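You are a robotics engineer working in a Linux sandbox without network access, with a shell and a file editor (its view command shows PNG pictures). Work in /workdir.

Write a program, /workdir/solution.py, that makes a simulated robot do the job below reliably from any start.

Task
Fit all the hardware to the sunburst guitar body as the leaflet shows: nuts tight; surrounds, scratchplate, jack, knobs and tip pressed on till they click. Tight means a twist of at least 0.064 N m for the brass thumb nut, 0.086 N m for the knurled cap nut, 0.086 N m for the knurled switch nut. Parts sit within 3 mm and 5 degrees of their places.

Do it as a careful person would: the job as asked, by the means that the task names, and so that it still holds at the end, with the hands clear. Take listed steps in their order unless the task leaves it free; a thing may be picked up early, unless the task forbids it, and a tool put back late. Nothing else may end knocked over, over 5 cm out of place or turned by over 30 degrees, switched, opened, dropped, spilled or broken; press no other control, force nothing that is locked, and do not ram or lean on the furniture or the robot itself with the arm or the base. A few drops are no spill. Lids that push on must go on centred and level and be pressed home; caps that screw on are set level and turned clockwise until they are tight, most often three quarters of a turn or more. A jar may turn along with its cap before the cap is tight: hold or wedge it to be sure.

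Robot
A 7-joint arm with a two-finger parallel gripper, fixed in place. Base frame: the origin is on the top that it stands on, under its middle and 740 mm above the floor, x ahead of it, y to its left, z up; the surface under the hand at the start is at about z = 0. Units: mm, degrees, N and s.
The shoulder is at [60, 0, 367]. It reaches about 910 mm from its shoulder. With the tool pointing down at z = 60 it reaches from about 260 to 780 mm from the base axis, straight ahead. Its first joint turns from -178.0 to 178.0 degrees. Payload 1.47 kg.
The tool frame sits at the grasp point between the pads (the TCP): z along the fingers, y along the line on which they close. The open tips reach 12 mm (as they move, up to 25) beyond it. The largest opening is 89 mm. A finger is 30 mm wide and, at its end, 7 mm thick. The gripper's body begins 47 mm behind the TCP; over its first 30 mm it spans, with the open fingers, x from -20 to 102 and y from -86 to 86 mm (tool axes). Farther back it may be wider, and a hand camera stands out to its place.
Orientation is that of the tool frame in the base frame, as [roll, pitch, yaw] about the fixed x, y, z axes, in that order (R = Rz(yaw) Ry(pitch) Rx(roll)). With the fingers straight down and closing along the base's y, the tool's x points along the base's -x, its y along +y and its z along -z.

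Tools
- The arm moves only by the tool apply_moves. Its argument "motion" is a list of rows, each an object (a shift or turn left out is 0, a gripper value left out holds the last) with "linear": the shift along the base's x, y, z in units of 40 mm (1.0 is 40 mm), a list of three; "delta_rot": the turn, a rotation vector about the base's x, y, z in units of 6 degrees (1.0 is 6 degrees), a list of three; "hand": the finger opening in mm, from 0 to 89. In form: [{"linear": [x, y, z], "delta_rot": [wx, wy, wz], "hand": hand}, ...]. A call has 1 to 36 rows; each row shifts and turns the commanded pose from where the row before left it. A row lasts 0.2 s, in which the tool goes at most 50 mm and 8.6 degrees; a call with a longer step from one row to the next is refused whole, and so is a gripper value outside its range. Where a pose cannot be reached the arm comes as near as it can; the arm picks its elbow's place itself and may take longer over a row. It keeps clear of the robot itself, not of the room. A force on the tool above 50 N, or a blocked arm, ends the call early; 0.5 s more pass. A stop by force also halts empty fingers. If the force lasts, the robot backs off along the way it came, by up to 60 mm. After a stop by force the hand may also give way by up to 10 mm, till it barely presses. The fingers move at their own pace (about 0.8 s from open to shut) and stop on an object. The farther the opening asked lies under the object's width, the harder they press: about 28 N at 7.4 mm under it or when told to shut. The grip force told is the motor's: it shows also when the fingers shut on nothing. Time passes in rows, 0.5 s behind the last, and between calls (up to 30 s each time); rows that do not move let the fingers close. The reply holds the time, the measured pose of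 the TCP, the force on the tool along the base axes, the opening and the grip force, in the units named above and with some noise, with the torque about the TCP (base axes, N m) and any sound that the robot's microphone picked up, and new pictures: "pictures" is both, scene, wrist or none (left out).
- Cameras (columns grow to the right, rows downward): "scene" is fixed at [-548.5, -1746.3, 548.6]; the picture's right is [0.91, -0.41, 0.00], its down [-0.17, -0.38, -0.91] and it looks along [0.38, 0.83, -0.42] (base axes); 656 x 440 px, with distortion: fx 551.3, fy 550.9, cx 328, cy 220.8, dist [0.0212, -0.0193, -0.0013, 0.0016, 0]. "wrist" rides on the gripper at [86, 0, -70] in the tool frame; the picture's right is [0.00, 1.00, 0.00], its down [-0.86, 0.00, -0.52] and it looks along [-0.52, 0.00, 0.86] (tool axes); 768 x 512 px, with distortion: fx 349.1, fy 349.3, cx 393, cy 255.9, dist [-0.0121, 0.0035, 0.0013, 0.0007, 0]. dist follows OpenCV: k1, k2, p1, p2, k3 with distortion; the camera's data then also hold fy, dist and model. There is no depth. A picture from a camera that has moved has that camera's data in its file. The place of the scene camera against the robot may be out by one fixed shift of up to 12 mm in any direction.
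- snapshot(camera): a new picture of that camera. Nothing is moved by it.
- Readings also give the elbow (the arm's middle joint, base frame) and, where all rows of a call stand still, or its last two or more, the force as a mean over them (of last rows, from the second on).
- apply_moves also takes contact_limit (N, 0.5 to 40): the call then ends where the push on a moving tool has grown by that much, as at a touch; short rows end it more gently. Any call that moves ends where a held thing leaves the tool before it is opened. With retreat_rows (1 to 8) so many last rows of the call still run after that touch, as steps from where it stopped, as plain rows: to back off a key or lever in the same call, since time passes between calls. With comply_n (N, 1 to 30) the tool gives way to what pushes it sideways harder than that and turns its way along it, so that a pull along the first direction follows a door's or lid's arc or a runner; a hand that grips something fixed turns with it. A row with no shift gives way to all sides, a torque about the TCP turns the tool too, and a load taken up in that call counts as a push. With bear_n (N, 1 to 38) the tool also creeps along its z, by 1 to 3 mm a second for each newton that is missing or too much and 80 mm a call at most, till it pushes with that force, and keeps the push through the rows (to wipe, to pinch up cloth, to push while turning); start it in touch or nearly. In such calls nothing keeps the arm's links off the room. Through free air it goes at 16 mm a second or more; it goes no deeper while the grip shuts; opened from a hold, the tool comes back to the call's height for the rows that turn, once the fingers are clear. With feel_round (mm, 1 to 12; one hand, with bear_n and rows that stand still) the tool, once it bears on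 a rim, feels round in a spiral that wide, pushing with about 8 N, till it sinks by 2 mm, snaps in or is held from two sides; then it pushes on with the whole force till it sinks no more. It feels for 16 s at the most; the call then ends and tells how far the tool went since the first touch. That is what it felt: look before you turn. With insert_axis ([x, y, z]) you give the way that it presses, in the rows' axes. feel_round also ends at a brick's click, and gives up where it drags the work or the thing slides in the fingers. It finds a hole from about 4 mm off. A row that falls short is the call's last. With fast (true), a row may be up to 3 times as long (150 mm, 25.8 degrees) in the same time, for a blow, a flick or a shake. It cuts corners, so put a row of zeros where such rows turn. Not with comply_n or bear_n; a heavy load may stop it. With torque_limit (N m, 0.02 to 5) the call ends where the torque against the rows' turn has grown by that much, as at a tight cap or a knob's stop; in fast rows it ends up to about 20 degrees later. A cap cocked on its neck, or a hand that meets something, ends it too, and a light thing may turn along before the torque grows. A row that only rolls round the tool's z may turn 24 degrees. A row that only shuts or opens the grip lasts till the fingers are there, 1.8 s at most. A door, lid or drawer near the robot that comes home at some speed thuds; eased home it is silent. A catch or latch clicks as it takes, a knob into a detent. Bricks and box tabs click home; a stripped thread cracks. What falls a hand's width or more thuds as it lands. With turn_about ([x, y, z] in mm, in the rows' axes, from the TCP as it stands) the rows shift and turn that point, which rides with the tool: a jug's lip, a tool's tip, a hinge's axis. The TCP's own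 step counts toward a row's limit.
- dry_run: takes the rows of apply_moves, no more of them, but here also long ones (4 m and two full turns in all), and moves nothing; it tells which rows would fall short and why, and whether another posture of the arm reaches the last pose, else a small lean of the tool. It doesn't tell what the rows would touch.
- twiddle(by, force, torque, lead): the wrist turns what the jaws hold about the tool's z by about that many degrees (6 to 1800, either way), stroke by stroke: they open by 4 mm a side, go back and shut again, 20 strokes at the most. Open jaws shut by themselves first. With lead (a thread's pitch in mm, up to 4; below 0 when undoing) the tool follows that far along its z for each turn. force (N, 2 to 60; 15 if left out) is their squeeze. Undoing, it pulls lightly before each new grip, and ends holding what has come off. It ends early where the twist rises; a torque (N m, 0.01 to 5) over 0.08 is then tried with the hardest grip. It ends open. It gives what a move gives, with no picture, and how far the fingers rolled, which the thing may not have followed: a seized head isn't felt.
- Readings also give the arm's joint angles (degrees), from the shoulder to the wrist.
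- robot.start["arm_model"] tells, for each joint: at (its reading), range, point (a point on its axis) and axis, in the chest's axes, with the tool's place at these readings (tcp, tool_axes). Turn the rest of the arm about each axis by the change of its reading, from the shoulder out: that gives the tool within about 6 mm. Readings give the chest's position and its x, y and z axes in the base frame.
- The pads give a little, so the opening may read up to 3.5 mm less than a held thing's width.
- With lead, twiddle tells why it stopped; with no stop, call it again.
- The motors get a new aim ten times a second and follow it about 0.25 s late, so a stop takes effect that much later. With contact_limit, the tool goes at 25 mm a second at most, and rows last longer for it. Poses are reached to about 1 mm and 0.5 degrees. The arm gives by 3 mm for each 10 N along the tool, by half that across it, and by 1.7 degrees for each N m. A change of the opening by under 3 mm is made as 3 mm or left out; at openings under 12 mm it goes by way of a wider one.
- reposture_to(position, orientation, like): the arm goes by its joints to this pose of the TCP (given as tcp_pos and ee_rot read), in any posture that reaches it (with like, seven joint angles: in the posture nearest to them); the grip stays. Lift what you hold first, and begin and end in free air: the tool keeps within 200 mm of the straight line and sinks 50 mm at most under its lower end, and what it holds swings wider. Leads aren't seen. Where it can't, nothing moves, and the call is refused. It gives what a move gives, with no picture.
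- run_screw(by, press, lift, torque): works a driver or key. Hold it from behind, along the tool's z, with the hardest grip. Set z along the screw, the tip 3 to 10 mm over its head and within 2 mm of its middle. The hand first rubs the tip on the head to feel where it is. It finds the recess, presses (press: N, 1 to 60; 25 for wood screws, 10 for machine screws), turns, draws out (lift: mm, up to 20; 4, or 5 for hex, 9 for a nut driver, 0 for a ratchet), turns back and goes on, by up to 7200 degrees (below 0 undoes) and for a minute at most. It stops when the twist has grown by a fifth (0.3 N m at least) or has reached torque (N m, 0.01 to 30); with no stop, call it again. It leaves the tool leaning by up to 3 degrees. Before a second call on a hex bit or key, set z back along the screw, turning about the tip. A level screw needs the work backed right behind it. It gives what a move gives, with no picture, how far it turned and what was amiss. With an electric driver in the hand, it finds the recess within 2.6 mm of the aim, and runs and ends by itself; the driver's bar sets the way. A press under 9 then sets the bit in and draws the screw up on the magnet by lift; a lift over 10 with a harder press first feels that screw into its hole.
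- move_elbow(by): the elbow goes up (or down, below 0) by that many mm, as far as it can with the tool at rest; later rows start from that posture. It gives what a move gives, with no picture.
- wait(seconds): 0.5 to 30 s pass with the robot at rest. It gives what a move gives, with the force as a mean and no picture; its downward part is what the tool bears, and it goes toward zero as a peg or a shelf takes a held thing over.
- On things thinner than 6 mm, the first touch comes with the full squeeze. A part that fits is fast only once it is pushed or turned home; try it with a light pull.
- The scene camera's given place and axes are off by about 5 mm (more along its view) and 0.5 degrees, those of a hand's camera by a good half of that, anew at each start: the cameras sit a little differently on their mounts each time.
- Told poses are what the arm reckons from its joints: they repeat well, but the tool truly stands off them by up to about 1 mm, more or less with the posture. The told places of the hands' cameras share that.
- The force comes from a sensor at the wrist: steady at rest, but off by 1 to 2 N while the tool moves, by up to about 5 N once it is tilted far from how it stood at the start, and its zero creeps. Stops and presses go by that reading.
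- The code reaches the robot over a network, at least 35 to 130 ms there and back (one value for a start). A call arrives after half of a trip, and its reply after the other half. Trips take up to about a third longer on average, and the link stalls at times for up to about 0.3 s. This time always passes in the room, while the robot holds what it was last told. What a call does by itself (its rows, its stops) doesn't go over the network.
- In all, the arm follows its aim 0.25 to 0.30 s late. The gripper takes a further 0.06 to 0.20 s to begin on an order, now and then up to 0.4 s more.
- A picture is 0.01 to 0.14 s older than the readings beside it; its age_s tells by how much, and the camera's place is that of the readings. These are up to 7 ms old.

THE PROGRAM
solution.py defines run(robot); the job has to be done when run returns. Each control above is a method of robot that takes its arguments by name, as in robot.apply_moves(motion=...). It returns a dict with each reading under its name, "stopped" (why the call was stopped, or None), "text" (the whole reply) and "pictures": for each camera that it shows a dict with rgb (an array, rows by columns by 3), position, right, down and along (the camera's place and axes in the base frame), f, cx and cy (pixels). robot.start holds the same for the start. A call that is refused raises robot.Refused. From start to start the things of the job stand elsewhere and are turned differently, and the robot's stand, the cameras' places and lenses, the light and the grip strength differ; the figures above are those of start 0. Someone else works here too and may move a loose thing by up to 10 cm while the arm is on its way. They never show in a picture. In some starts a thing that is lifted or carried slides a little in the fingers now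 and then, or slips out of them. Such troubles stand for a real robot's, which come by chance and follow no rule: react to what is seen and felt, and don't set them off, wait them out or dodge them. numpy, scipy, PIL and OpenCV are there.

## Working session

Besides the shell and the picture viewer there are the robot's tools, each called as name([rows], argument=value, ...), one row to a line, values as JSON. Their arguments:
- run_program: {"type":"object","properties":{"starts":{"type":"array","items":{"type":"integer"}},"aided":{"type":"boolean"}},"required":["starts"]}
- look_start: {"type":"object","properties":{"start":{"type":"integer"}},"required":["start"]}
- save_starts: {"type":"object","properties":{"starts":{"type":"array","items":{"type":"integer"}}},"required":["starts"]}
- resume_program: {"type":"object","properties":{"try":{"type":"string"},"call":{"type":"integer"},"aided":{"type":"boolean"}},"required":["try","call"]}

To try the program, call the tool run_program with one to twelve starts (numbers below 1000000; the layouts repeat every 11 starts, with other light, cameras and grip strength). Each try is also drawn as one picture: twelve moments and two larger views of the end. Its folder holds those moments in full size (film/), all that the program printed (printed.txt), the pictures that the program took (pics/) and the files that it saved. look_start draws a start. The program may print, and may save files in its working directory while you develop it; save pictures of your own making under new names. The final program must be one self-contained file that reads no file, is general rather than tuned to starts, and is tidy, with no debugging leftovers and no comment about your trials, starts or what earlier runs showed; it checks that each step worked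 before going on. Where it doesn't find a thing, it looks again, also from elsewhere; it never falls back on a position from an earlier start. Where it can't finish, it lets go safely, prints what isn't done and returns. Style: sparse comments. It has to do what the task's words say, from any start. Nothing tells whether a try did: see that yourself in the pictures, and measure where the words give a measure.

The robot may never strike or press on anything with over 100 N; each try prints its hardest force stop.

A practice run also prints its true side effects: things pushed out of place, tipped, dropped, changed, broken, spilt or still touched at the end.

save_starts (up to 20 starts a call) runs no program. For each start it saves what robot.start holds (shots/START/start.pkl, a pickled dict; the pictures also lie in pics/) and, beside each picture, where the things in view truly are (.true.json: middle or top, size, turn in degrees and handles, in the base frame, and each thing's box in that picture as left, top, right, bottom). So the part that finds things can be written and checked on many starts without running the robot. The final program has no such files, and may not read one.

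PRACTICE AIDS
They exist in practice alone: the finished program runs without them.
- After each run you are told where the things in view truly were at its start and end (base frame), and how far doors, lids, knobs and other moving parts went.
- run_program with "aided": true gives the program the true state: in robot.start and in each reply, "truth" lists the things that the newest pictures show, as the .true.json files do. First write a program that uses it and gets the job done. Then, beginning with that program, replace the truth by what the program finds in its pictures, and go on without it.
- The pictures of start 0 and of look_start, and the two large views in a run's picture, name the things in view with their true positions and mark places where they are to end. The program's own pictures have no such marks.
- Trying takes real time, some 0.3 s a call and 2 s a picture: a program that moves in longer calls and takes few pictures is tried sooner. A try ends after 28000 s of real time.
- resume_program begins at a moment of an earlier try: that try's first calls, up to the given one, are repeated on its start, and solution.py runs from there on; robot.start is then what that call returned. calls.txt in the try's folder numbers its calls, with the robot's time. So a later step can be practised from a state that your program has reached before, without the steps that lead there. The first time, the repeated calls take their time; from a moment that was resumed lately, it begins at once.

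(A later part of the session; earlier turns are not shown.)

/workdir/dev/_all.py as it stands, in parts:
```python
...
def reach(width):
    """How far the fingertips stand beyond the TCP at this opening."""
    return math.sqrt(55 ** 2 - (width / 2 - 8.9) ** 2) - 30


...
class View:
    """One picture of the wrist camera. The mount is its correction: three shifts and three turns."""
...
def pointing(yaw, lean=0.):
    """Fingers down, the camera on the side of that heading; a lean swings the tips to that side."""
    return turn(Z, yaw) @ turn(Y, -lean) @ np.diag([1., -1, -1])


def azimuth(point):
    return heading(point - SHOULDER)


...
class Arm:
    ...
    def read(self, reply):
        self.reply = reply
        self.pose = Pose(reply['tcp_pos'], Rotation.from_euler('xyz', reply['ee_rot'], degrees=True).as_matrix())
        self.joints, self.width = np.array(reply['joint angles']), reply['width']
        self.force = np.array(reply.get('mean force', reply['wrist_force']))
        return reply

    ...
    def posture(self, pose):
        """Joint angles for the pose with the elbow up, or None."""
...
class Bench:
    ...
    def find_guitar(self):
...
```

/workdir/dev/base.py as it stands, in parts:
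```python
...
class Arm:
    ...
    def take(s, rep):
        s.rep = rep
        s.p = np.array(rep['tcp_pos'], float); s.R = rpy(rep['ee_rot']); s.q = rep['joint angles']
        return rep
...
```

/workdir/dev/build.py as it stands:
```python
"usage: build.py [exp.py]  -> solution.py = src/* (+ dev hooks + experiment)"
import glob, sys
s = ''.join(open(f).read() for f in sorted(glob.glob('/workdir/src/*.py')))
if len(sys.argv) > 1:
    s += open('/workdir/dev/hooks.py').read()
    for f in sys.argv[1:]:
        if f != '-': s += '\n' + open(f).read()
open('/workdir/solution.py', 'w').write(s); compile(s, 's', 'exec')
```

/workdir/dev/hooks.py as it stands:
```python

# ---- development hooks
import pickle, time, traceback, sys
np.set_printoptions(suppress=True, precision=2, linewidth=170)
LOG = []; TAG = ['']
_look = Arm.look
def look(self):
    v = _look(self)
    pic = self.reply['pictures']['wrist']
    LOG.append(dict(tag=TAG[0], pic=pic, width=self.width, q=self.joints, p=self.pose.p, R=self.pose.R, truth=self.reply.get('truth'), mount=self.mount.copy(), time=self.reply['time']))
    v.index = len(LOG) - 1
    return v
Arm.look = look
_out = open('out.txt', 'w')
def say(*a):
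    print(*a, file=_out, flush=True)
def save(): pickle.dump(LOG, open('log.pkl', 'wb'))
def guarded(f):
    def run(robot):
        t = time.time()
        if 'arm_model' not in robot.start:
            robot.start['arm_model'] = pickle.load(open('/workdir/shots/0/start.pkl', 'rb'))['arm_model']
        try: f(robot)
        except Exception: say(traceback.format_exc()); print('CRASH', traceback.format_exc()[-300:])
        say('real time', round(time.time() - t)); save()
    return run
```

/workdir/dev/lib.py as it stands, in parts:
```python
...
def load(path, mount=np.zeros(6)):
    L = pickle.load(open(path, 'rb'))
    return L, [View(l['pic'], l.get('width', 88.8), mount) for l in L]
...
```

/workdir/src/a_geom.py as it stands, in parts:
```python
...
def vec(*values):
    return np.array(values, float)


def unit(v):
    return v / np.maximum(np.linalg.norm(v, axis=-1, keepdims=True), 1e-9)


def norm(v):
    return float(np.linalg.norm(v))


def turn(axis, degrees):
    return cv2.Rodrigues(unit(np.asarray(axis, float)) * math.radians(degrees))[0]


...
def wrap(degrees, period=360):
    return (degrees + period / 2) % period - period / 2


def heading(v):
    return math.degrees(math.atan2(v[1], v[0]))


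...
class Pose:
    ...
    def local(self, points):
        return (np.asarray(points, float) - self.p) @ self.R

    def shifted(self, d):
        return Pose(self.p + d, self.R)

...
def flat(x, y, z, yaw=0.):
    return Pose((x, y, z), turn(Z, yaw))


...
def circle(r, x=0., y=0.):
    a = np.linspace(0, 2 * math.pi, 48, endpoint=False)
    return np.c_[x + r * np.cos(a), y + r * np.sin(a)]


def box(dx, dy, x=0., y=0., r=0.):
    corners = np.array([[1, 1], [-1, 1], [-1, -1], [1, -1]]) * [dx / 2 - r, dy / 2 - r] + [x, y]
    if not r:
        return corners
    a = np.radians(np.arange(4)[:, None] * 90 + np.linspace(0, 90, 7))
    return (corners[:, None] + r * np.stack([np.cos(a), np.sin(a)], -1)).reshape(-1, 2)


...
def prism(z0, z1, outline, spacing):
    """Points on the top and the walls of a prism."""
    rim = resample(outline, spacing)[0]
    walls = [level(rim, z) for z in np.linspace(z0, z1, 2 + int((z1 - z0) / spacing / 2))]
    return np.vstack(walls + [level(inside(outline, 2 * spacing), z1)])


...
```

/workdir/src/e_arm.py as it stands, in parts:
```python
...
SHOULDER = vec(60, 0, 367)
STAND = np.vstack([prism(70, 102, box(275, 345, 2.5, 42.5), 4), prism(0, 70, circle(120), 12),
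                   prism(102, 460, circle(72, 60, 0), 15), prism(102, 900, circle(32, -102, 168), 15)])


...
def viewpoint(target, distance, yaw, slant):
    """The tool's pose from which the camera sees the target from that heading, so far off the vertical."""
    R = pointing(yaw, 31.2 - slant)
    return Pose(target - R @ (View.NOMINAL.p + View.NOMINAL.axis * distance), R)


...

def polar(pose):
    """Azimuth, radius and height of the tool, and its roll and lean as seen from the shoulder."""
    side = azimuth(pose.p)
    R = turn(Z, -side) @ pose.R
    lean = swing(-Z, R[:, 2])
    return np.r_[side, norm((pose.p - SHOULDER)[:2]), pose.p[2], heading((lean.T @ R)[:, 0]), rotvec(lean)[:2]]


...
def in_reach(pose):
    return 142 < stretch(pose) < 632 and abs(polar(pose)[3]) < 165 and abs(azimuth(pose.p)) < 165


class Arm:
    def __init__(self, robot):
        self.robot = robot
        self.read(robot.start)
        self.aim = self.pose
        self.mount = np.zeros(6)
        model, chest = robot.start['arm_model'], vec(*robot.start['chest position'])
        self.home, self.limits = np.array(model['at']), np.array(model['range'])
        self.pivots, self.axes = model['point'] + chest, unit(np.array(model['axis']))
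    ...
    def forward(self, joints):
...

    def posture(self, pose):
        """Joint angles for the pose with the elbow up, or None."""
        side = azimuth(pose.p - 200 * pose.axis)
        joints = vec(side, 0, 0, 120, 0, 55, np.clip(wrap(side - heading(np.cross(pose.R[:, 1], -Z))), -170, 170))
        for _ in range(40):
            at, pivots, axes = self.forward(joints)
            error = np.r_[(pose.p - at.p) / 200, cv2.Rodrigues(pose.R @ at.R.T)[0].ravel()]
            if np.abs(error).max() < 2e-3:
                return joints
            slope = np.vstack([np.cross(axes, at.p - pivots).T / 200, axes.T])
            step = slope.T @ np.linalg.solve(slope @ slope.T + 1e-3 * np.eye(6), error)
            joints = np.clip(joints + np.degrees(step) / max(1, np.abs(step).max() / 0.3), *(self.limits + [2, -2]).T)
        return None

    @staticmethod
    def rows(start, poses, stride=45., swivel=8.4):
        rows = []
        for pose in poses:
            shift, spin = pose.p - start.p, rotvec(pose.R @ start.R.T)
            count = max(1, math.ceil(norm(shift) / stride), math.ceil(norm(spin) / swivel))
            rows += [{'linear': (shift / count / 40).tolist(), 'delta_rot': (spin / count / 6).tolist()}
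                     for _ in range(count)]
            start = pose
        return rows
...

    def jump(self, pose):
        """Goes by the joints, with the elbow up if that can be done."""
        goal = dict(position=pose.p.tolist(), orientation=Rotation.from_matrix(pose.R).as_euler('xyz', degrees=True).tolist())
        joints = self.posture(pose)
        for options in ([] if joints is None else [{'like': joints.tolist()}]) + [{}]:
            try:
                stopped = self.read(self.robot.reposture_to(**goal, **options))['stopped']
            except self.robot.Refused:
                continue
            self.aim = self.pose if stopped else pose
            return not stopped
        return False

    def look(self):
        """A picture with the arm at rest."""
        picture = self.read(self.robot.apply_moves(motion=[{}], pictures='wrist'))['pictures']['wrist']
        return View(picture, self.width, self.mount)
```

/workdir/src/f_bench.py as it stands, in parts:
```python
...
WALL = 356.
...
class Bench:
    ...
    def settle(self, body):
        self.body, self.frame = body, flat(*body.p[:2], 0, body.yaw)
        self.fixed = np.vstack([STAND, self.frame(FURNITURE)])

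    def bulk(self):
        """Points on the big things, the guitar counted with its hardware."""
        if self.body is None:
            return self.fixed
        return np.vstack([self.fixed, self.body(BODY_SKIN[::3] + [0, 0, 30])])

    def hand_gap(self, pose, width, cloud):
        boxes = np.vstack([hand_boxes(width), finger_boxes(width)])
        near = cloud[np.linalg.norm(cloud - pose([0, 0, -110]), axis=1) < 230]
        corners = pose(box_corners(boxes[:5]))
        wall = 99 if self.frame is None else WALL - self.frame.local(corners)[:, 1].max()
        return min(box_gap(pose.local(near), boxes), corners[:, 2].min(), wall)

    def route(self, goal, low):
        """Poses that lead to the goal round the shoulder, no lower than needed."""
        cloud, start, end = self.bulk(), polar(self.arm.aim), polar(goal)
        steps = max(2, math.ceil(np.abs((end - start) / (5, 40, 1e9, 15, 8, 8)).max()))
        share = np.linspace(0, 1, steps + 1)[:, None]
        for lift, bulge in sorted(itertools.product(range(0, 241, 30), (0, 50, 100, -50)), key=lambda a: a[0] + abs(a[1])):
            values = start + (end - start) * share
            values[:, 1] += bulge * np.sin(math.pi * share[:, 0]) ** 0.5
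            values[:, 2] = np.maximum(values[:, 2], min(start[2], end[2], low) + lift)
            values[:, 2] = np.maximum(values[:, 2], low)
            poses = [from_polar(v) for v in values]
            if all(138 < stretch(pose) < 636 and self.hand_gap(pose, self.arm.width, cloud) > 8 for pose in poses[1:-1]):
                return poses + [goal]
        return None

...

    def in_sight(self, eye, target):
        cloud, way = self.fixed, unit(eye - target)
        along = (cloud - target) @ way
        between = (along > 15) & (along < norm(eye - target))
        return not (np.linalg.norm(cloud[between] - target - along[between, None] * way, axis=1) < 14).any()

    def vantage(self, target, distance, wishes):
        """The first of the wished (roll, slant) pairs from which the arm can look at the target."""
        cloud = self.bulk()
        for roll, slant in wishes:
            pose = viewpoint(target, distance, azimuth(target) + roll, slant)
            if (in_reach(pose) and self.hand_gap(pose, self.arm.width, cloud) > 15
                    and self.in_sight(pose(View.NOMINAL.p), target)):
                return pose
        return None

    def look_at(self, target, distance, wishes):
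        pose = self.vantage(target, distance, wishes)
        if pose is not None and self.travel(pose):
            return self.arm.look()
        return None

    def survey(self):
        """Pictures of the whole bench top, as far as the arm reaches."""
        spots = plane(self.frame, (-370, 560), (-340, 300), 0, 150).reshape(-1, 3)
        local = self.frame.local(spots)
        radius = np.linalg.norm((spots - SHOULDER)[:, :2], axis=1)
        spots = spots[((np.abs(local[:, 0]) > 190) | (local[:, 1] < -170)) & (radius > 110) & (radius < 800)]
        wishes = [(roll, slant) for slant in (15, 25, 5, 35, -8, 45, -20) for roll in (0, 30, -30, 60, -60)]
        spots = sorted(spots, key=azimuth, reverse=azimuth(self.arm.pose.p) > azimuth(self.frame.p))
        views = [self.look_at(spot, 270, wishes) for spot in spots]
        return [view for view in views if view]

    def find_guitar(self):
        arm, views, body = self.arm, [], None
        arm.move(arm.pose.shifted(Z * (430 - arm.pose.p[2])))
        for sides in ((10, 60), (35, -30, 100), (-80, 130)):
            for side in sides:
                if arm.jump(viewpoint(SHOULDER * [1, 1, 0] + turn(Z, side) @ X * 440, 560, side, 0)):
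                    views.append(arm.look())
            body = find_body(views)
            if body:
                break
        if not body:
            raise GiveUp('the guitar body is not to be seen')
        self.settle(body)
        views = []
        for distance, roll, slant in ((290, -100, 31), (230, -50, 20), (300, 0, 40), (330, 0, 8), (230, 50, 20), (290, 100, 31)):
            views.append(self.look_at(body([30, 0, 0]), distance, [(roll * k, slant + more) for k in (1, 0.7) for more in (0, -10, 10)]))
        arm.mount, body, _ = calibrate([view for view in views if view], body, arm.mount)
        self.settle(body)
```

```bash
cd /workdir; cat runs/017_start3/out.txt | cut -c1-300
```

```text
G [-2.62 -3.52  4.32  0.14 -0.12 -0.25] [118.6  285.96  44.6 ] -44.864013812085744 8 31.0
move False [-199.33   72.3   165.9 ] [165.6 -11.2 -47.  149.6  -9.8  37.  -65.5] ["out of reach, approached as far as the arm can: row 10 (row 10: the arm would meet the robot's body; short by 31.0 mm and 3.0 degrees)"]
move False [-282.9   203.57  169.63] [165.6 -11.2 -47.1 149.6  -9.8  37.  -65.5] ["out of reach, approached as far as the arm can: row 2 (row 2: the arm would meet the robot's body; short by 32.0 mm and 7.0 degrees)"]
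move False [-388.98  309.77  169.63] [173.3  -7.6 -51.8 147.5  -6.8  34.7 -60.5] ["out of reach, approached as far as the arm can: row 3 (row 3: the arm would meet the robot's body; short by 25.0 mm and 5.0 degrees)"]
move False [-281.9   417.46  169.63] [173.4  -7.4 -51.8 147.3  -6.4  34.6 -60.8] ["out of reach, approached as far as the arm can: row 2 (row 2: the arm would meet the robot's body; short by 15.0 mm and 6.0 degrees)"]
move False [-177.5   309.09  169.63] [173.2  -7.6 -51.6 147.9  -6.3  33.5 -59.8] ["out of reach, approached as far as the arm can: row 2 (row 2: the arm would meet the robot's body; short by 5.0 mm and 4.0 degrees)"]
move False [-67.2  264.92 157.12] [173.2  -7.6 -51.6 147.9  -6.3  33.5 -59.8] ["out of reach, approached as far as the arm can: row 2 (row 2: the arm would meet the robot's body; short by 9.0 mm and 8.0 degrees)"]
move False [-174.58  524.7   169.63] [173.2  -7.6 -51.6 147.9  -6.3  33.5 -59.8] ["out of reach, approached as far as the arm can: row 2 (row 2: the arm would meet the robot's body; short by 20.0 mm and 7.0 degrees)"]
move True [472.63 248.33 158.75] [  15.1   18.2    3.4  129.2   62.    43.3 -129.7] 0
move False [259.38  98.31 169.63] [ 61.2 -58.6 -62.4 180.5 -75.2  45.4  42.2] ['out of reach, approached as far as the arm can: row 5 (row 5: joint 4 at its end (1 is at the shoulder); short by 25.0 mm and 1.0 degrees)']
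move True [550.06 193.77 168.21] [ 131.3  -43.2 -111.4  129.4  -88.3   31.8   61.1] 0
move True [472.02  97.4  169.63] [102.9 -35.4 -95.6 145.5 -71.8  33.7  50.8] 0
move True [578.52 -10.08 169.63] [ 110.8  -42.  -110.4  126.2  -68.5   39.3   46.5] 0
move True [366.38 -10.68 169.63] [ 50.8 -41.4 -69.4 168.  -75.9  35.2  50.9] 0
move True [ 472.45 -118.1   169.63] [ 75.5 -33.6 -97.3 144.6 -70.3  32.   50.1] 0
move False [ 259.62 -120.2   169.63] [  3.7 -58.4 -61.4 180.8 -74.9  45.4  42.5] ["out of reach, approached as far as the arm can: row 6 (row 6: the arm would meet the robot's body; short by 14.0 mm and 1.0 degrees)"]
move True [ 365.58 -226.55  169.63] [ 40.7 -35.3 -86.5 153.4 -73.5  33.1  51.9] 0
move True [ 257.8  -334.63  169.63] [ 20.4 -36.2 -88.2 151.8 -74.   34.4  52.5] 0
move True [ 150.54 -229.28  169.63] [-27.6 -69.9 -70.3 179.6 -82.2  58.4  45.7] 0
move False [  31.91 -180.79  157.12] [ -30.5 -102.7  -79.   176.8  -84.2   99.6   49.4] ["out of reach, approached as far as the arm can: row 5 (row 5: the arm would meet the robot's body; short by 8.0 mm and 2.0 degrees)"]
15 99.7
real time 84
```

```bash
cd /workdir
cat > dev/x9.py <<'E'
def rp(a, pose, tag, like=True):
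    goal = dict(position=pose.p.tolist(), orientation=Rotation.from_matrix(pose.R).as_euler('xyz', degrees=True).tolist())
    q = a.posture(pose) if like is True else like; t = a.reply['time']; t0 = time.time()
    try: a.read(a.robot.reposture_to(**goal, **({} if q is None else {'like': list(map(float, q))}))); a.aim = pose; say(tag, 'ok', round(a.reply['time'] - t, 1), round(time.time() - t0, 1), a.pose.p - pose.p, a.joints, q, a.reply['stopped'])
    except a.robot.Refused as e: say(tag, 'REFUSED', e, round(time.time() - t0, 1))
@guarded
def run(robot):
    a = Arm(robot); G = flat(118.6, 286, 0, -44.9)
    at = lambda u, v, z, roll=0: Pose(G([u, v, z]), pointing(azimuth(G([u, v, z])) + roll))
    rp(a, at(300, 150, 150), 'free')
    rp(a, at(310, 150, 150), 'tiny')
    rp(a, at(310, 150, 150, 90), 'roll')
    rp(a, at(300, 150, 150), 'back')
    rp(a, at(330, 200, 80), 'low beside leaflet')
    rp(a, at(-330, 150, 80), 'across leaflet')
    rp(a, at(-330, 0, 150), 'left')
    rp(a, Pose((-264, 354, 130), pointing(132)), 'behind pole')
    r = robot.dry_run(motion=[{'linear': [0, 0, -2.6]}]); say(r['text'])
    rp(a, Pose((-264, 354, 130), pointing(80)), 'behind pole 2')
    r = robot.dry_run(motion=[{'linear': [0, 0, -2.6]}]); say(r['text'])
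    rp(a, Pose((230, -130, 130), pointing(-30)), 'far jump')
    rp(a, at(0, 100, 160), 'over guitar')
    rp(a, at(0, 100, 55), 'into guitar')
E
python3 dev/build.py dev/common.py dev/x9.py
```

```text
(no output)
```

run_program(starts=[3], aided=true)

```text
start 3: the program ran to its end; ended at 21 s after 14 calls; force stops 2, the hardest at 135 N; side effects: gb body is still touched; picture: runs/018_start3/film.png
truly, at the start (base frame, mm): guitar bridge middle [230.0, -130.0, 7.0], turned 68.0 degrees; guitar tailpiece middle [320.0, 128.0, 7.0], turned -45.0 degrees; black humbucker middle [-145.0, 383.0, 13.0], turned -22.0 degrees; blue block battery middle [484.0, 258.0, 9.0], turned 116.0 degrees; black switch washer middle [401.0, -29.0, 18.0], turned -45.0 degrees; brass thumb nut middle [340.0, -89.0, 13.0], turned -41.0 degrees; knurled cap nut middle [354.0, -42.0, 16.0], turned -62.0 degrees; cream pickup surround middle [-264.0, 354.0, 4.0], turned 80.0 degrees; cream scratchplate middle [527.0, 75.0, 7.0], turned 167.0 degrees; knurled switch nut middle [327.0, 65.0, 14.0], turned -45.0 degrees; amber switch tip middle [471.0, 196.0, 6.0], turned 65.0 degrees; gold volume knob middle [481.0, 143.0, 8.0], turned -28.0 degrees; gold volume knob middle [239.0, -38.0, 21.0], turned 45.0 degrees; black tone knob middle [427.0, -68.0, 8.0], turned 138.0 degrees; black tone knob middle [351.0, 23.0, 18.0], turned -160.0 degrees; round jack cup middle [369.0, 103.0, 21.0], turned 17.0 degrees
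truly, at the end (base frame, mm): guitar bridge middle [230.0, -130.0, 7.0], turned 68.0 degrees; guitar tailpiece middle [320.0, 128.0, 7.0], turned -45.0 degrees; black humbucker middle [-145.0, 383.0, 13.0], turned -22.0 degrees; blue block battery middle [484.0, 258.0, 9.0], turned 116.0 degrees; black switch washer middle [401.0, -29.0, 18.0], turned -45.0 degrees; cream pickup surround middle [-264.0, 354.0, 4.0], turned 80.0 degrees; cream scratchplate middle [527.0, 75.0, 7.0], turned 167.0 degrees; gold volume knob middle [481.0, 143.0, 8.0], turned -28.0 degrees; gold volume knob middle [239.0, -38.0, 21.0], turned 45.0 degrees; black tone knob middle [427.0, -68.0, 8.0], turned 138.0 degrees; black tone knob middle [351.0, 23.0, 18.0], turned -160.0 degrees; sunburst guitar body middle [124.0, 278.0, 36.0], turned -45.0 degrees; guitar body leaflet middle [212.0, 548.0, 133.0], turned -46.0 degrees
```

```bash
cd /workdir; cat runs/018_start3/out.txt | cut -c1-300
```

```text
free ok 3.7 2.1 [-0.08  0.21 -0.6 ] [ 21.9   9.1   3.7 139.4  -1.4  31.7   1.2] [ 25.58   8.83  -0.01 139.71   0.01  31.45  -0.02] None
tiny ok 0.9 0.5 [ 0.63 -0.13 -0.2 ] [ 21.1   9.5   3.1 138.8  -1.2  31.8   0.9] [ 24.3    9.35  -0.01 138.98   0.01  31.66  -0.02] None
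roll ok 2.5 1.5 [ 0.23  0.07 -0.2 ] [ 21.1   9.4   3.2 139.1  -1.2  31.4 -89.1] [ 24.3    9.36  -0.01 138.97   0.01  31.67 -90.02] None
back ok 2.6 1.9 [ 0.62 -0.09 -0.1 ] [ 24.6   8.9   0.9 139.5  -0.4  31.6   0.3] [ 25.58   8.83  -0.01 139.71   0.01  31.45  -0.02] None
low beside leaflet ok 1.2 0.8 [ 0.77 -0.53 -0.3 ] [ 23.7  27.6   0.4 126.8  -0.6  25.7   0.1] [ 24.18  27.46  -0.   127.1    0.01  25.43  -0.02] None
across leaflet ok 1.4 1.0 [ 476.97 -325.99    0.5 ] [ 35.5  31.1   0.7 120.4  -0.1  28.1   0.2] [96.34 49.63  0.01 85.87 -0.   44.5   0.02] the force on the tool passed its limit at 135 N (the readings are from after the stop); the commanded pose is now the measured one
left ok 1.3 1.3 [ 524.45 -158.34  -65.  ] [ 43.6  29.5   1.9 122.7   2.3  25.9  -1.1] [108.66  28.3    0.01 109.83  -0.    41.87   0.02] the force on the tool passed its limit at 98 N (the readings are from after the stop); the commanded pose is now the measured one
behind pole REFUSED it found no way there; nothing moved 0.1
every row is in reach
behind pole 2 REFUSED it found no way there; nothing moved 0.1
every row is in reach
far jump ok 2.6 1.5 [-0.2  0.1  0.4] [  8.2 -42.1 -67.  175.4 -62.5  44.   32. ] None None
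over guitar ok 3.0 1.6 [ 0.71 -0.83 -0.2 ] [ 68.7   1.3   1.2 147.4   0.1  31.4  -0.3] [ 70.1    1.24   0.   147.42   0.    31.33   0.01] None
into guitar ok 1.3 1.2 [1.31 0.67 2.  ] [ 67.5  21.1   1.9 146.4  -1.2  12.4   0.4] [ 70.1   21.42   0.   146.53   0.    12.05   0.01] None
real time 14
```

```bash
cd /workdir
python3 - <<'E'
s=open('/workdir/src/e_arm.py').read()
a=s.index('def polar(pose)'); b=s.index('class Arm:')
s=s[:a]+s[b:]
s=s.replace('''STAND = np.vstack([prism(70, 102, box(275, 345, 2.5, 42.5), 4), prism(0, 70, circle(120), 12),
                   prism(102, 460, circle(72, 60, 0), 15), prism(102, 900, circle(32, -102, 168), 15)])
''','''MAST = vec(-102, 168)
STAND = np.vstack([prism(70, 102, box(275, 345, 2.5, 42.5), 4), prism(0, 70, circle(120), 12),
                   prism(102, 460, circle(72, 60, 0), 15), prism(102, 600, circle(32, *MAST), 15)])
''')
a=s.index('    def posture('); b=s.index('    @staticmethod\n    def rows')
s=s[:a]+'''    def posture(self, pose, swivel=0., seed=None):
        """Joint angles for the pose with the elbow up and the third joint near swivel, or None."""
        side = azimuth(pose.p - 200 * pose.axis)
        roll = wrap(side - heading(np.cross(pose.R[:, 1], -Z)))
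        joints = vec(side - swivel / 2, 15, swivel, 120, 0, 55, np.clip(roll, -170, 170)) if seed is None else seed
        for count in range(40):
            at, pivots, axes = self.forward(joints)
            error = np.r_[(pose.p - at.p) / 200, cv2.Rodrigues(pose.R @ at.R.T)[0].ravel()]
            if np.abs(error).max() < 2e-3 and (count > 5 or seed is not None):
                return joints
            slope = np.vstack([np.cross(axes, at.p - pivots).T / 200, axes.T])
            pull = np.radians(vec(0, 0, swivel - joints[2], 0, -0.2 * joints[4], 0, 0)) * (count < 6 and seed is None)
            step = pull + slope.T @ np.linalg.solve(slope @ slope.T + 1e-3 * np.eye(6), error - slope @ pull)
            joints = np.clip(joints + np.degrees(step) / max(1, np.abs(step).max() / 0.4), *(self.limits + [4, -4]).T)
        return None

    def links(self, joints):
        """The tool's pose and points along the middle of the arm."""
        pose, pivots, axes = self.forward(joints)
        knots = vec(pivots[1], pivots[2], pivots[3], pivots[4] - 342 * axes[4], pivots[4], pivots[6] - 97 * axes[6])
        return pose, np.vstack([np.linspace(a, b, 2 + int(norm(b - a) / 40))[1:] for a, b in zip(knots, knots[1:])])

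'''+s[b:]
a=s.index('    def jump('); b=s.index('    def look(')
s=s[:a]+'''    def jump(self, joints, pose):
        """Goes by the joints to a pose that these angles reach."""
        try:
            reply = self.robot.reposture_to(position=pose.p.tolist(), like=joints.tolist(),
                                            orientation=Rotation.from_matrix(pose.R).as_euler('xyz', degrees=True).tolist())
        except self.robot.Refused:
            return False
        stopped = self.read(reply)['stopped']
        self.aim = self.pose if stopped else pose
        return not stopped

'''+s[b:]
open('/workdir/src/e_arm.py','w').write(s)

s=open('/workdir/src/f_bench.py').read()
a=s.index('    def route('); b=s.index('    def in_sight')
s=s[:a]+'''    def arm_gap(self, links):
        gap = np.linalg.norm(links[:, :2] - MAST, axis=1).min() - 95
        gap = min(gap, np.linalg.norm(links[-4:] - SHOULDER, axis=1).min() - 120, links[4:, 2].min() - 130)
        if self.frame is not None:
            u, v, z = self.frame.local(links).T
            gap = min(gap, WALL - 60 - v.max(), np.maximum(z - 268, 0.58 * z - 0.81 * (v - 161)).min() - 60)
        return gap

    def stance(self, *poses):
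        """Joint angles for the first pose, from which the arm stays clear on its way through the others."""
        best, most = None, -12.
        for swivel in (0, 20, -20, 40, -40, 60, -60, 80):
            first = joints = self.arm.posture(poses[0], swivel)
            gap = 99
            for pose in poses:
                joints = None if joints is None else self.arm.posture(pose, seed=joints)
                gap = -99 if joints is None else min(gap, self.arm_gap(self.arm.links(joints)[1]))
            if gap > most + 5:
                best, most = first, gap
            if most > 10 or (gap == -99 and abs(swivel) > 20 and azimuth(poses[0].p) < 100):
                break
        return best

    def clear_swing(self, start, end, cloud):
        """Whether the arm keeps off everything while its joints run evenly from start to end."""
        stages = [self.arm.links(joints) for joints in np.linspace(start, end, 3 + int(np.abs(end - start).max() / 6))]
        a, b = stages[0][0].p, stages[-1][0].p
        gaps = vec(*[(self.hand_gap(pose, self.arm.width, cloud), self.arm_gap(links)) for pose, links in stages])
        off_line = max(norm(np.cross(pose.p - a, unit(b - a + 1e-3))) for pose, _ in stages)
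        sag = min(a[2], b[2]) - min(pose.p[2] for pose, _ in stages)
        return off_line < 170 and sag < 25 and (gaps > np.minimum((25, 0), np.minimum(gaps[0], gaps[-1]) - 4)).all()

    def travel(self, goal, joints=None):
        """Goes through free air to the goal, by way of higher poses where that is needed."""
        arm, cloud = self.arm, self.bulk()
        joints = self.stance(goal) if joints is None else joints
        if joints is None:
            return False
        here, there = azimuth(arm.pose.p), azimuth(goal.p)

        def hub(share, z):
            side = np.clip(here + (there - here) * share, -110, 95)
            pose = flat(*SHOULDER[:2], 0, side) @ Pose((390, 0, z), pointing(0))
            return arm.posture(pose), pose

        def raised(pose, joints, rise):
            pose = pose.shifted(Z * rise)
            return arm.posture(pose, seed=joints), pose

        ways = [[]] + [[hub(0.5, z)] for z in (200, 320)] + [[hub(0.25, 320), hub(0.75, 320)], [hub(0, 380), hub(0.5, 380), hub(1, 380)]]
        for rise in (0, 70, 160):
            for way in ways:
                stops = [raised(arm.pose, arm.joints, rise)] * (rise > 0) + way + [raised(goal, joints, rise)] * (rise > 0)
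                chain = [arm.joints] + [stop[0] for stop in stops] + [joints]
                if all(q is not None for q in chain) and all(self.clear_swing(a, b, cloud) for a, b in zip(chain, chain[1:])):
                    if all(arm.jump(*stop) for stop in stops + [(joints, goal)]):
                        return True
        return False

'''+s[b:]
s=s.replace('''            if (in_reach(pose) and self.hand_gap(pose, self.arm.width, cloud) > 15
                    and self.in_sight(pose(View.NOMINAL.p), target)):
                return pose
        return None

    def look_at(self, target, distance, wishes):
        pose = self.vantage(target, distance, wishes)
        if pose is not None and self.travel(pose):
            return self.arm.look()
        return None
''','''            if (self.hand_gap(pose, self.arm.width, cloud) > 20 and self.in_sight(pose(View.NOMINAL.p), target)
                    and self.travel(pose)):
                return self.arm.look()
        return None
''').replace('''    def vantage(self, target, distance, wishes):
        """The first of the wished (roll, slant) pairs from which the arm can look at the target."""''','''    def look_at(self, target, distance, wishes):
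        """A picture of the target from the first of the wished (roll, slant) pairs that the arm can take."""''')
s=s.replace('''                if arm.jump(viewpoint(SHOULDER * [1, 1, 0] + turn(Z, side) @ X * 440, 560, side, 0)):
''','''                if self.travel(viewpoint(SHOULDER * [1, 1, 0] + turn(Z, side) @ X * 440, 560, side, 0)):
''').replace("(radius > 110) & (radius < 800)]","(radius > 110) & (radius < 800)]\n        spots = [spot for spot in spots if abs(azimuth(spot)) < 145]")
open('/workdir/src/f_bench.py','w').write(s)
E
cat >> dev/lib.py <<'E'
class FakeRobot:
    class Refused(Exception): pass
    def __init__(s, n=0):
        s.start = pickle.load(open(f'/workdir/shots/{n}/start.pkl', 'rb'))
def fake_arm(n=0):
    a = Arm(FakeRobot(n)); a.n = 0
    def jump(j, p): a.joints, a.pose, a.aim = j, p, p; a.n += 1; return True
    def move(*p, **k): a.joints = a.posture(p[-1], seed=a.joints); a.pose = a.aim = p[-1]; return True
    a.jump, a.move, a.look = jump, move, lambda: (a.pose, a.joints, a.n)
    return a
E
python3 - <<'E'
exec(open('/workdir/dev/lib.py').read())
a=fake_arm(3); b=Bench(a)
for q in ([165.6,-11.2,-47,149.6,-9.8,37,-65.5],[173.3,-7.6,-51.8,147.5,-6.8,34.7,-60.5]): p,l=a.links(vec(*q)); print(p.p,b.arm_gap(l),b.hand_gap(p,89,STAND))
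for d in pickle.load(open('dev/reach.pkl','rb')):
    if d['az']>112 and d['qq'] is not None: p,l=a.links(d['qq']); print(round(d['az']),d['z'],d['r'],round(b.arm_gap(l)),round(b.hand_gap(p,89,STAND)),end=' | ')
for G in (flat(118.6,286,45,-44.9),flat(334,267,45,-90),flat(334,117,45,-90)):
  b.settle(G); a.move(a.pose.shifted([0,0,50])); t=time.time(); V=b.survey(); print('\n',len(V),time.time()-t,a.n)
  if G.yaw>-50:
    for p,q,n in V: print(p.p.round(),q.round(),n)
E
```

```text
[-126.57  316.05  197.71] -14.83196829502171 30.58080291748047
[-149.51  322.4   194.53] -28.60955095967219 38.13202667236328
115 70 303.0 -18 -13 | 121 110 310.0 -2 1 | 113 170 295.0 -10 -4 | 117 110 347.0 -25 19 | 112 28 315.0 -7 -12 | 119 28 333.0 -32 -3 | 113 170 260.0 -11 -21 | 119 28 297.0 -36 -10 | 114 40 266.0 -16 -4 | 116 110 338.0 -21 24 | 115 70 327.0 -20 7 | 118 70 339.0 -31 12 | 118 40 339.0 -30 -3 | 
 22 1.7525439262390137 28
[  27. -207.  144.] [-99. -18.  -0. 169.  -0.  43.  -0.] 1
[ 154. -224.  170.] [-85. -34.  14. 177.  41.  36. -98.] 2
[ 257. -335.  170.] [-59.  -4.  -0. 159.   0.   9.  -0.] 3
[ 365. -227.  170.] [-37.  -6.  -0. 161.   0.   9.  -0.] 4
[ 284. -135.  166.] [-31. -27.  -0. 175.   0.  26.  -0.] 5
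[ 472. -118.  170.] [-16.   2.   0. 151.   0.  10.  -0.] 6
[366. -11. 170.] [ -2. -21.  -0. 175.   0.  10.  -0.] 7
[578. -10. 170.] [ -1.  16.   0. 132.   0.  16.  -0.] 8
[472.  97. 170.] [ 13.   2.   0. 152.   0.  10.  -0.] 9
[550. 194. 168.] [ 22.  16.   0. 138.   0.  -1.  -0.] 10
[286. 111. 166.] [ 16. -31.  16. 177.  17.  28. -11.] 11
[365. 205. 170.] [ 34.  -8.  -0. 163.   0.   8.  -0.] 12
[473. 248. 159.] [  14.   18.    4.  130.   62.   43. -130.] 13
[ 91. 603. 159.] [104.  35.  -8. 104. -53.  44. 116.] 16
[ 41. 708. 168.] [92. 43. -0. 93. -0. 18.  0.] 17
[ 40. 526. 170.] [ 92.  17.  -0. 131.  -0.  16.   0.] 18
[-67. 632. 170.] [101.  34.  -0. 102.  -0.  28.   0.] 19
[-67. 419. 170.] [107.   4.  -0. 149.  -0.  11.   0.] 20
[-174.  525.  170.] [ 98.  25.  16. 119. -16.  21.  11.] 21
[-35. 258. 157.] [126. -17. -19. 166.  -5.  33.  50.] 23
[-177.  309.  170.] [ 23.  20.  93. 155. -34.  16. -11.] 27
[-282.  418.  170.] [ 82.  28.  46. 125. -45.  25.  32.] 28

 24 1.223111867904663 53

 25 1.1232657432556152 80
```

```bash
cd /workdir; cat > dev/x8.py <<'E'
_jump = Arm.jump
def jump(self, q, pose):
    ok = _jump(self, q, pose)
    if not ok or np.abs(self.joints - q).max() > 12: say('jump', ok, pose.p, q.round(), self.joints.round())
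    return ok
Arm.jump = jump
@guarded
def run(robot):
    a = Arm(robot); b = Bench(a); TAG[0] = 'cal'
    b.find_guitar(); say('G', a.mount, b.body.p, b.body.yaw, len(LOG), a.reply['time']); LOG[0]['G'] = (a.mount, b.body.p, b.body.R)
    TAG[0] = 'survey'; V = b.survey(); say(len(V), a.reply['time'])
E
python3 dev/build.py dev/common.py dev/x8.py
```

```text
(no output)
```

run_program(starts=[3], aided=true)

```text
start 3: the program ran to its end; ended at 103 s after 70 calls; force stops 0; side effects: none; picture: runs/019_start3/film.png
truly, at the start (base frame, mm): guitar bridge middle [230.0, -130.0, 7.0], turned 68.0 degrees; guitar tailpiece middle [320.0, 128.0, 7.0], turned -45.0 degrees; black humbucker middle [-145.0, 383.0, 13.0], turned -22.0 degrees; blue block battery middle [484.0, 258.0, 9.0], turned 116.0 degrees; black switch washer middle [401.0, -29.0, 18.0], turned -45.0 degrees; brass thumb nut middle [340.0, -89.0, 13.0], turned -41.0 degrees; knurled cap nut middle [354.0, -42.0, 16.0], turned -62.0 degrees; cream pickup surround middle [-264.0, 354.0, 4.0], turned 80.0 degrees; cream scratchplate middle [527.0, 75.0, 7.0], turned 167.0 degrees; knurled switch nut middle [327.0, 65.0, 14.0], turned -45.0 degrees; amber switch tip middle [471.0, 196.0, 6.0], turned 65.0 degrees; gold volume knob middle [481.0, 143.0, 8.0], turned -28.0 degrees; gold volume knob middle [239.0, -38.0, 21.0], turned 45.0 degrees; black tone knob middle [427.0, -68.0, 8.0], turned 138.0 degrees; black tone knob middle [351.0, 23.0, 18.0], turned -160.0 degrees; round jack cup middle [369.0, 103.0, 21.0], turned 17.0 degrees
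truly, at the end (base frame, mm): guitar bridge middle [230.0, -130.0, 7.0], turned 68.0 degrees; guitar tailpiece middle [320.0, 128.0, 7.0], turned -45.0 degrees; black humbucker middle [-145.0, 383.0, 13.0], turned -22.0 degrees; blue block battery middle [484.0, 258.0, 9.0], turned 116.0 degrees; black switch washer middle [401.0, -29.0, 18.0], turned -45.0 degrees; brass thumb nut middle [304.0, -74.0, 13.0], turned -40.0 degrees; knurled cap nut middle [292.0, -13.0, 16.0], turned -52.0 degrees; brass thumb nut middle [340.0, -89.0, 13.0], turned -41.0 degrees; knurled cap nut middle [354.0, -42.0, 16.0], turned -62.0 degrees; cream pickup surround middle [-264.0, 354.0, 4.0], turned 80.0 degrees; cream scratchplate middle [527.0, 75.0, 7.0], turned 167.0 degrees; amber switch tip middle [471.0, 196.0, 6.0], turned 65.0 degrees; gold volume knob middle [481.0, 143.0, 8.0], turned -28.0 degrees; gold volume knob middle [239.0, -38.0, 21.0], turned 45.0 degrees; black tone knob middle [427.0, -68.0, 8.0], turned 138.0 degrees; black tone knob middle [351.0, 23.0, 18.0], turned -160.0 degrees
```

```bash
cd /workdir; cat runs/019_start3/out.txt | cut -c1-300
```

```text
G [-2.37 -3.74  3.8   0.07 -0.18 -0.06] [118.69 286.04  45.28] -45.08813138593995 8 25.6
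jump False [-177.33  310.32  169.63] [ 24.  20.  93. 155. -33.  16. -11.] [ 82.  28.  46. 125. -44.  25.  32.]
jump False [-177.33  310.32  169.63] [ 24.  20.  93. 155. -33.  16. -11.] [ 92. -17.   3. 126.   1.  71.  -1.]
22 103.3
real time 98
```

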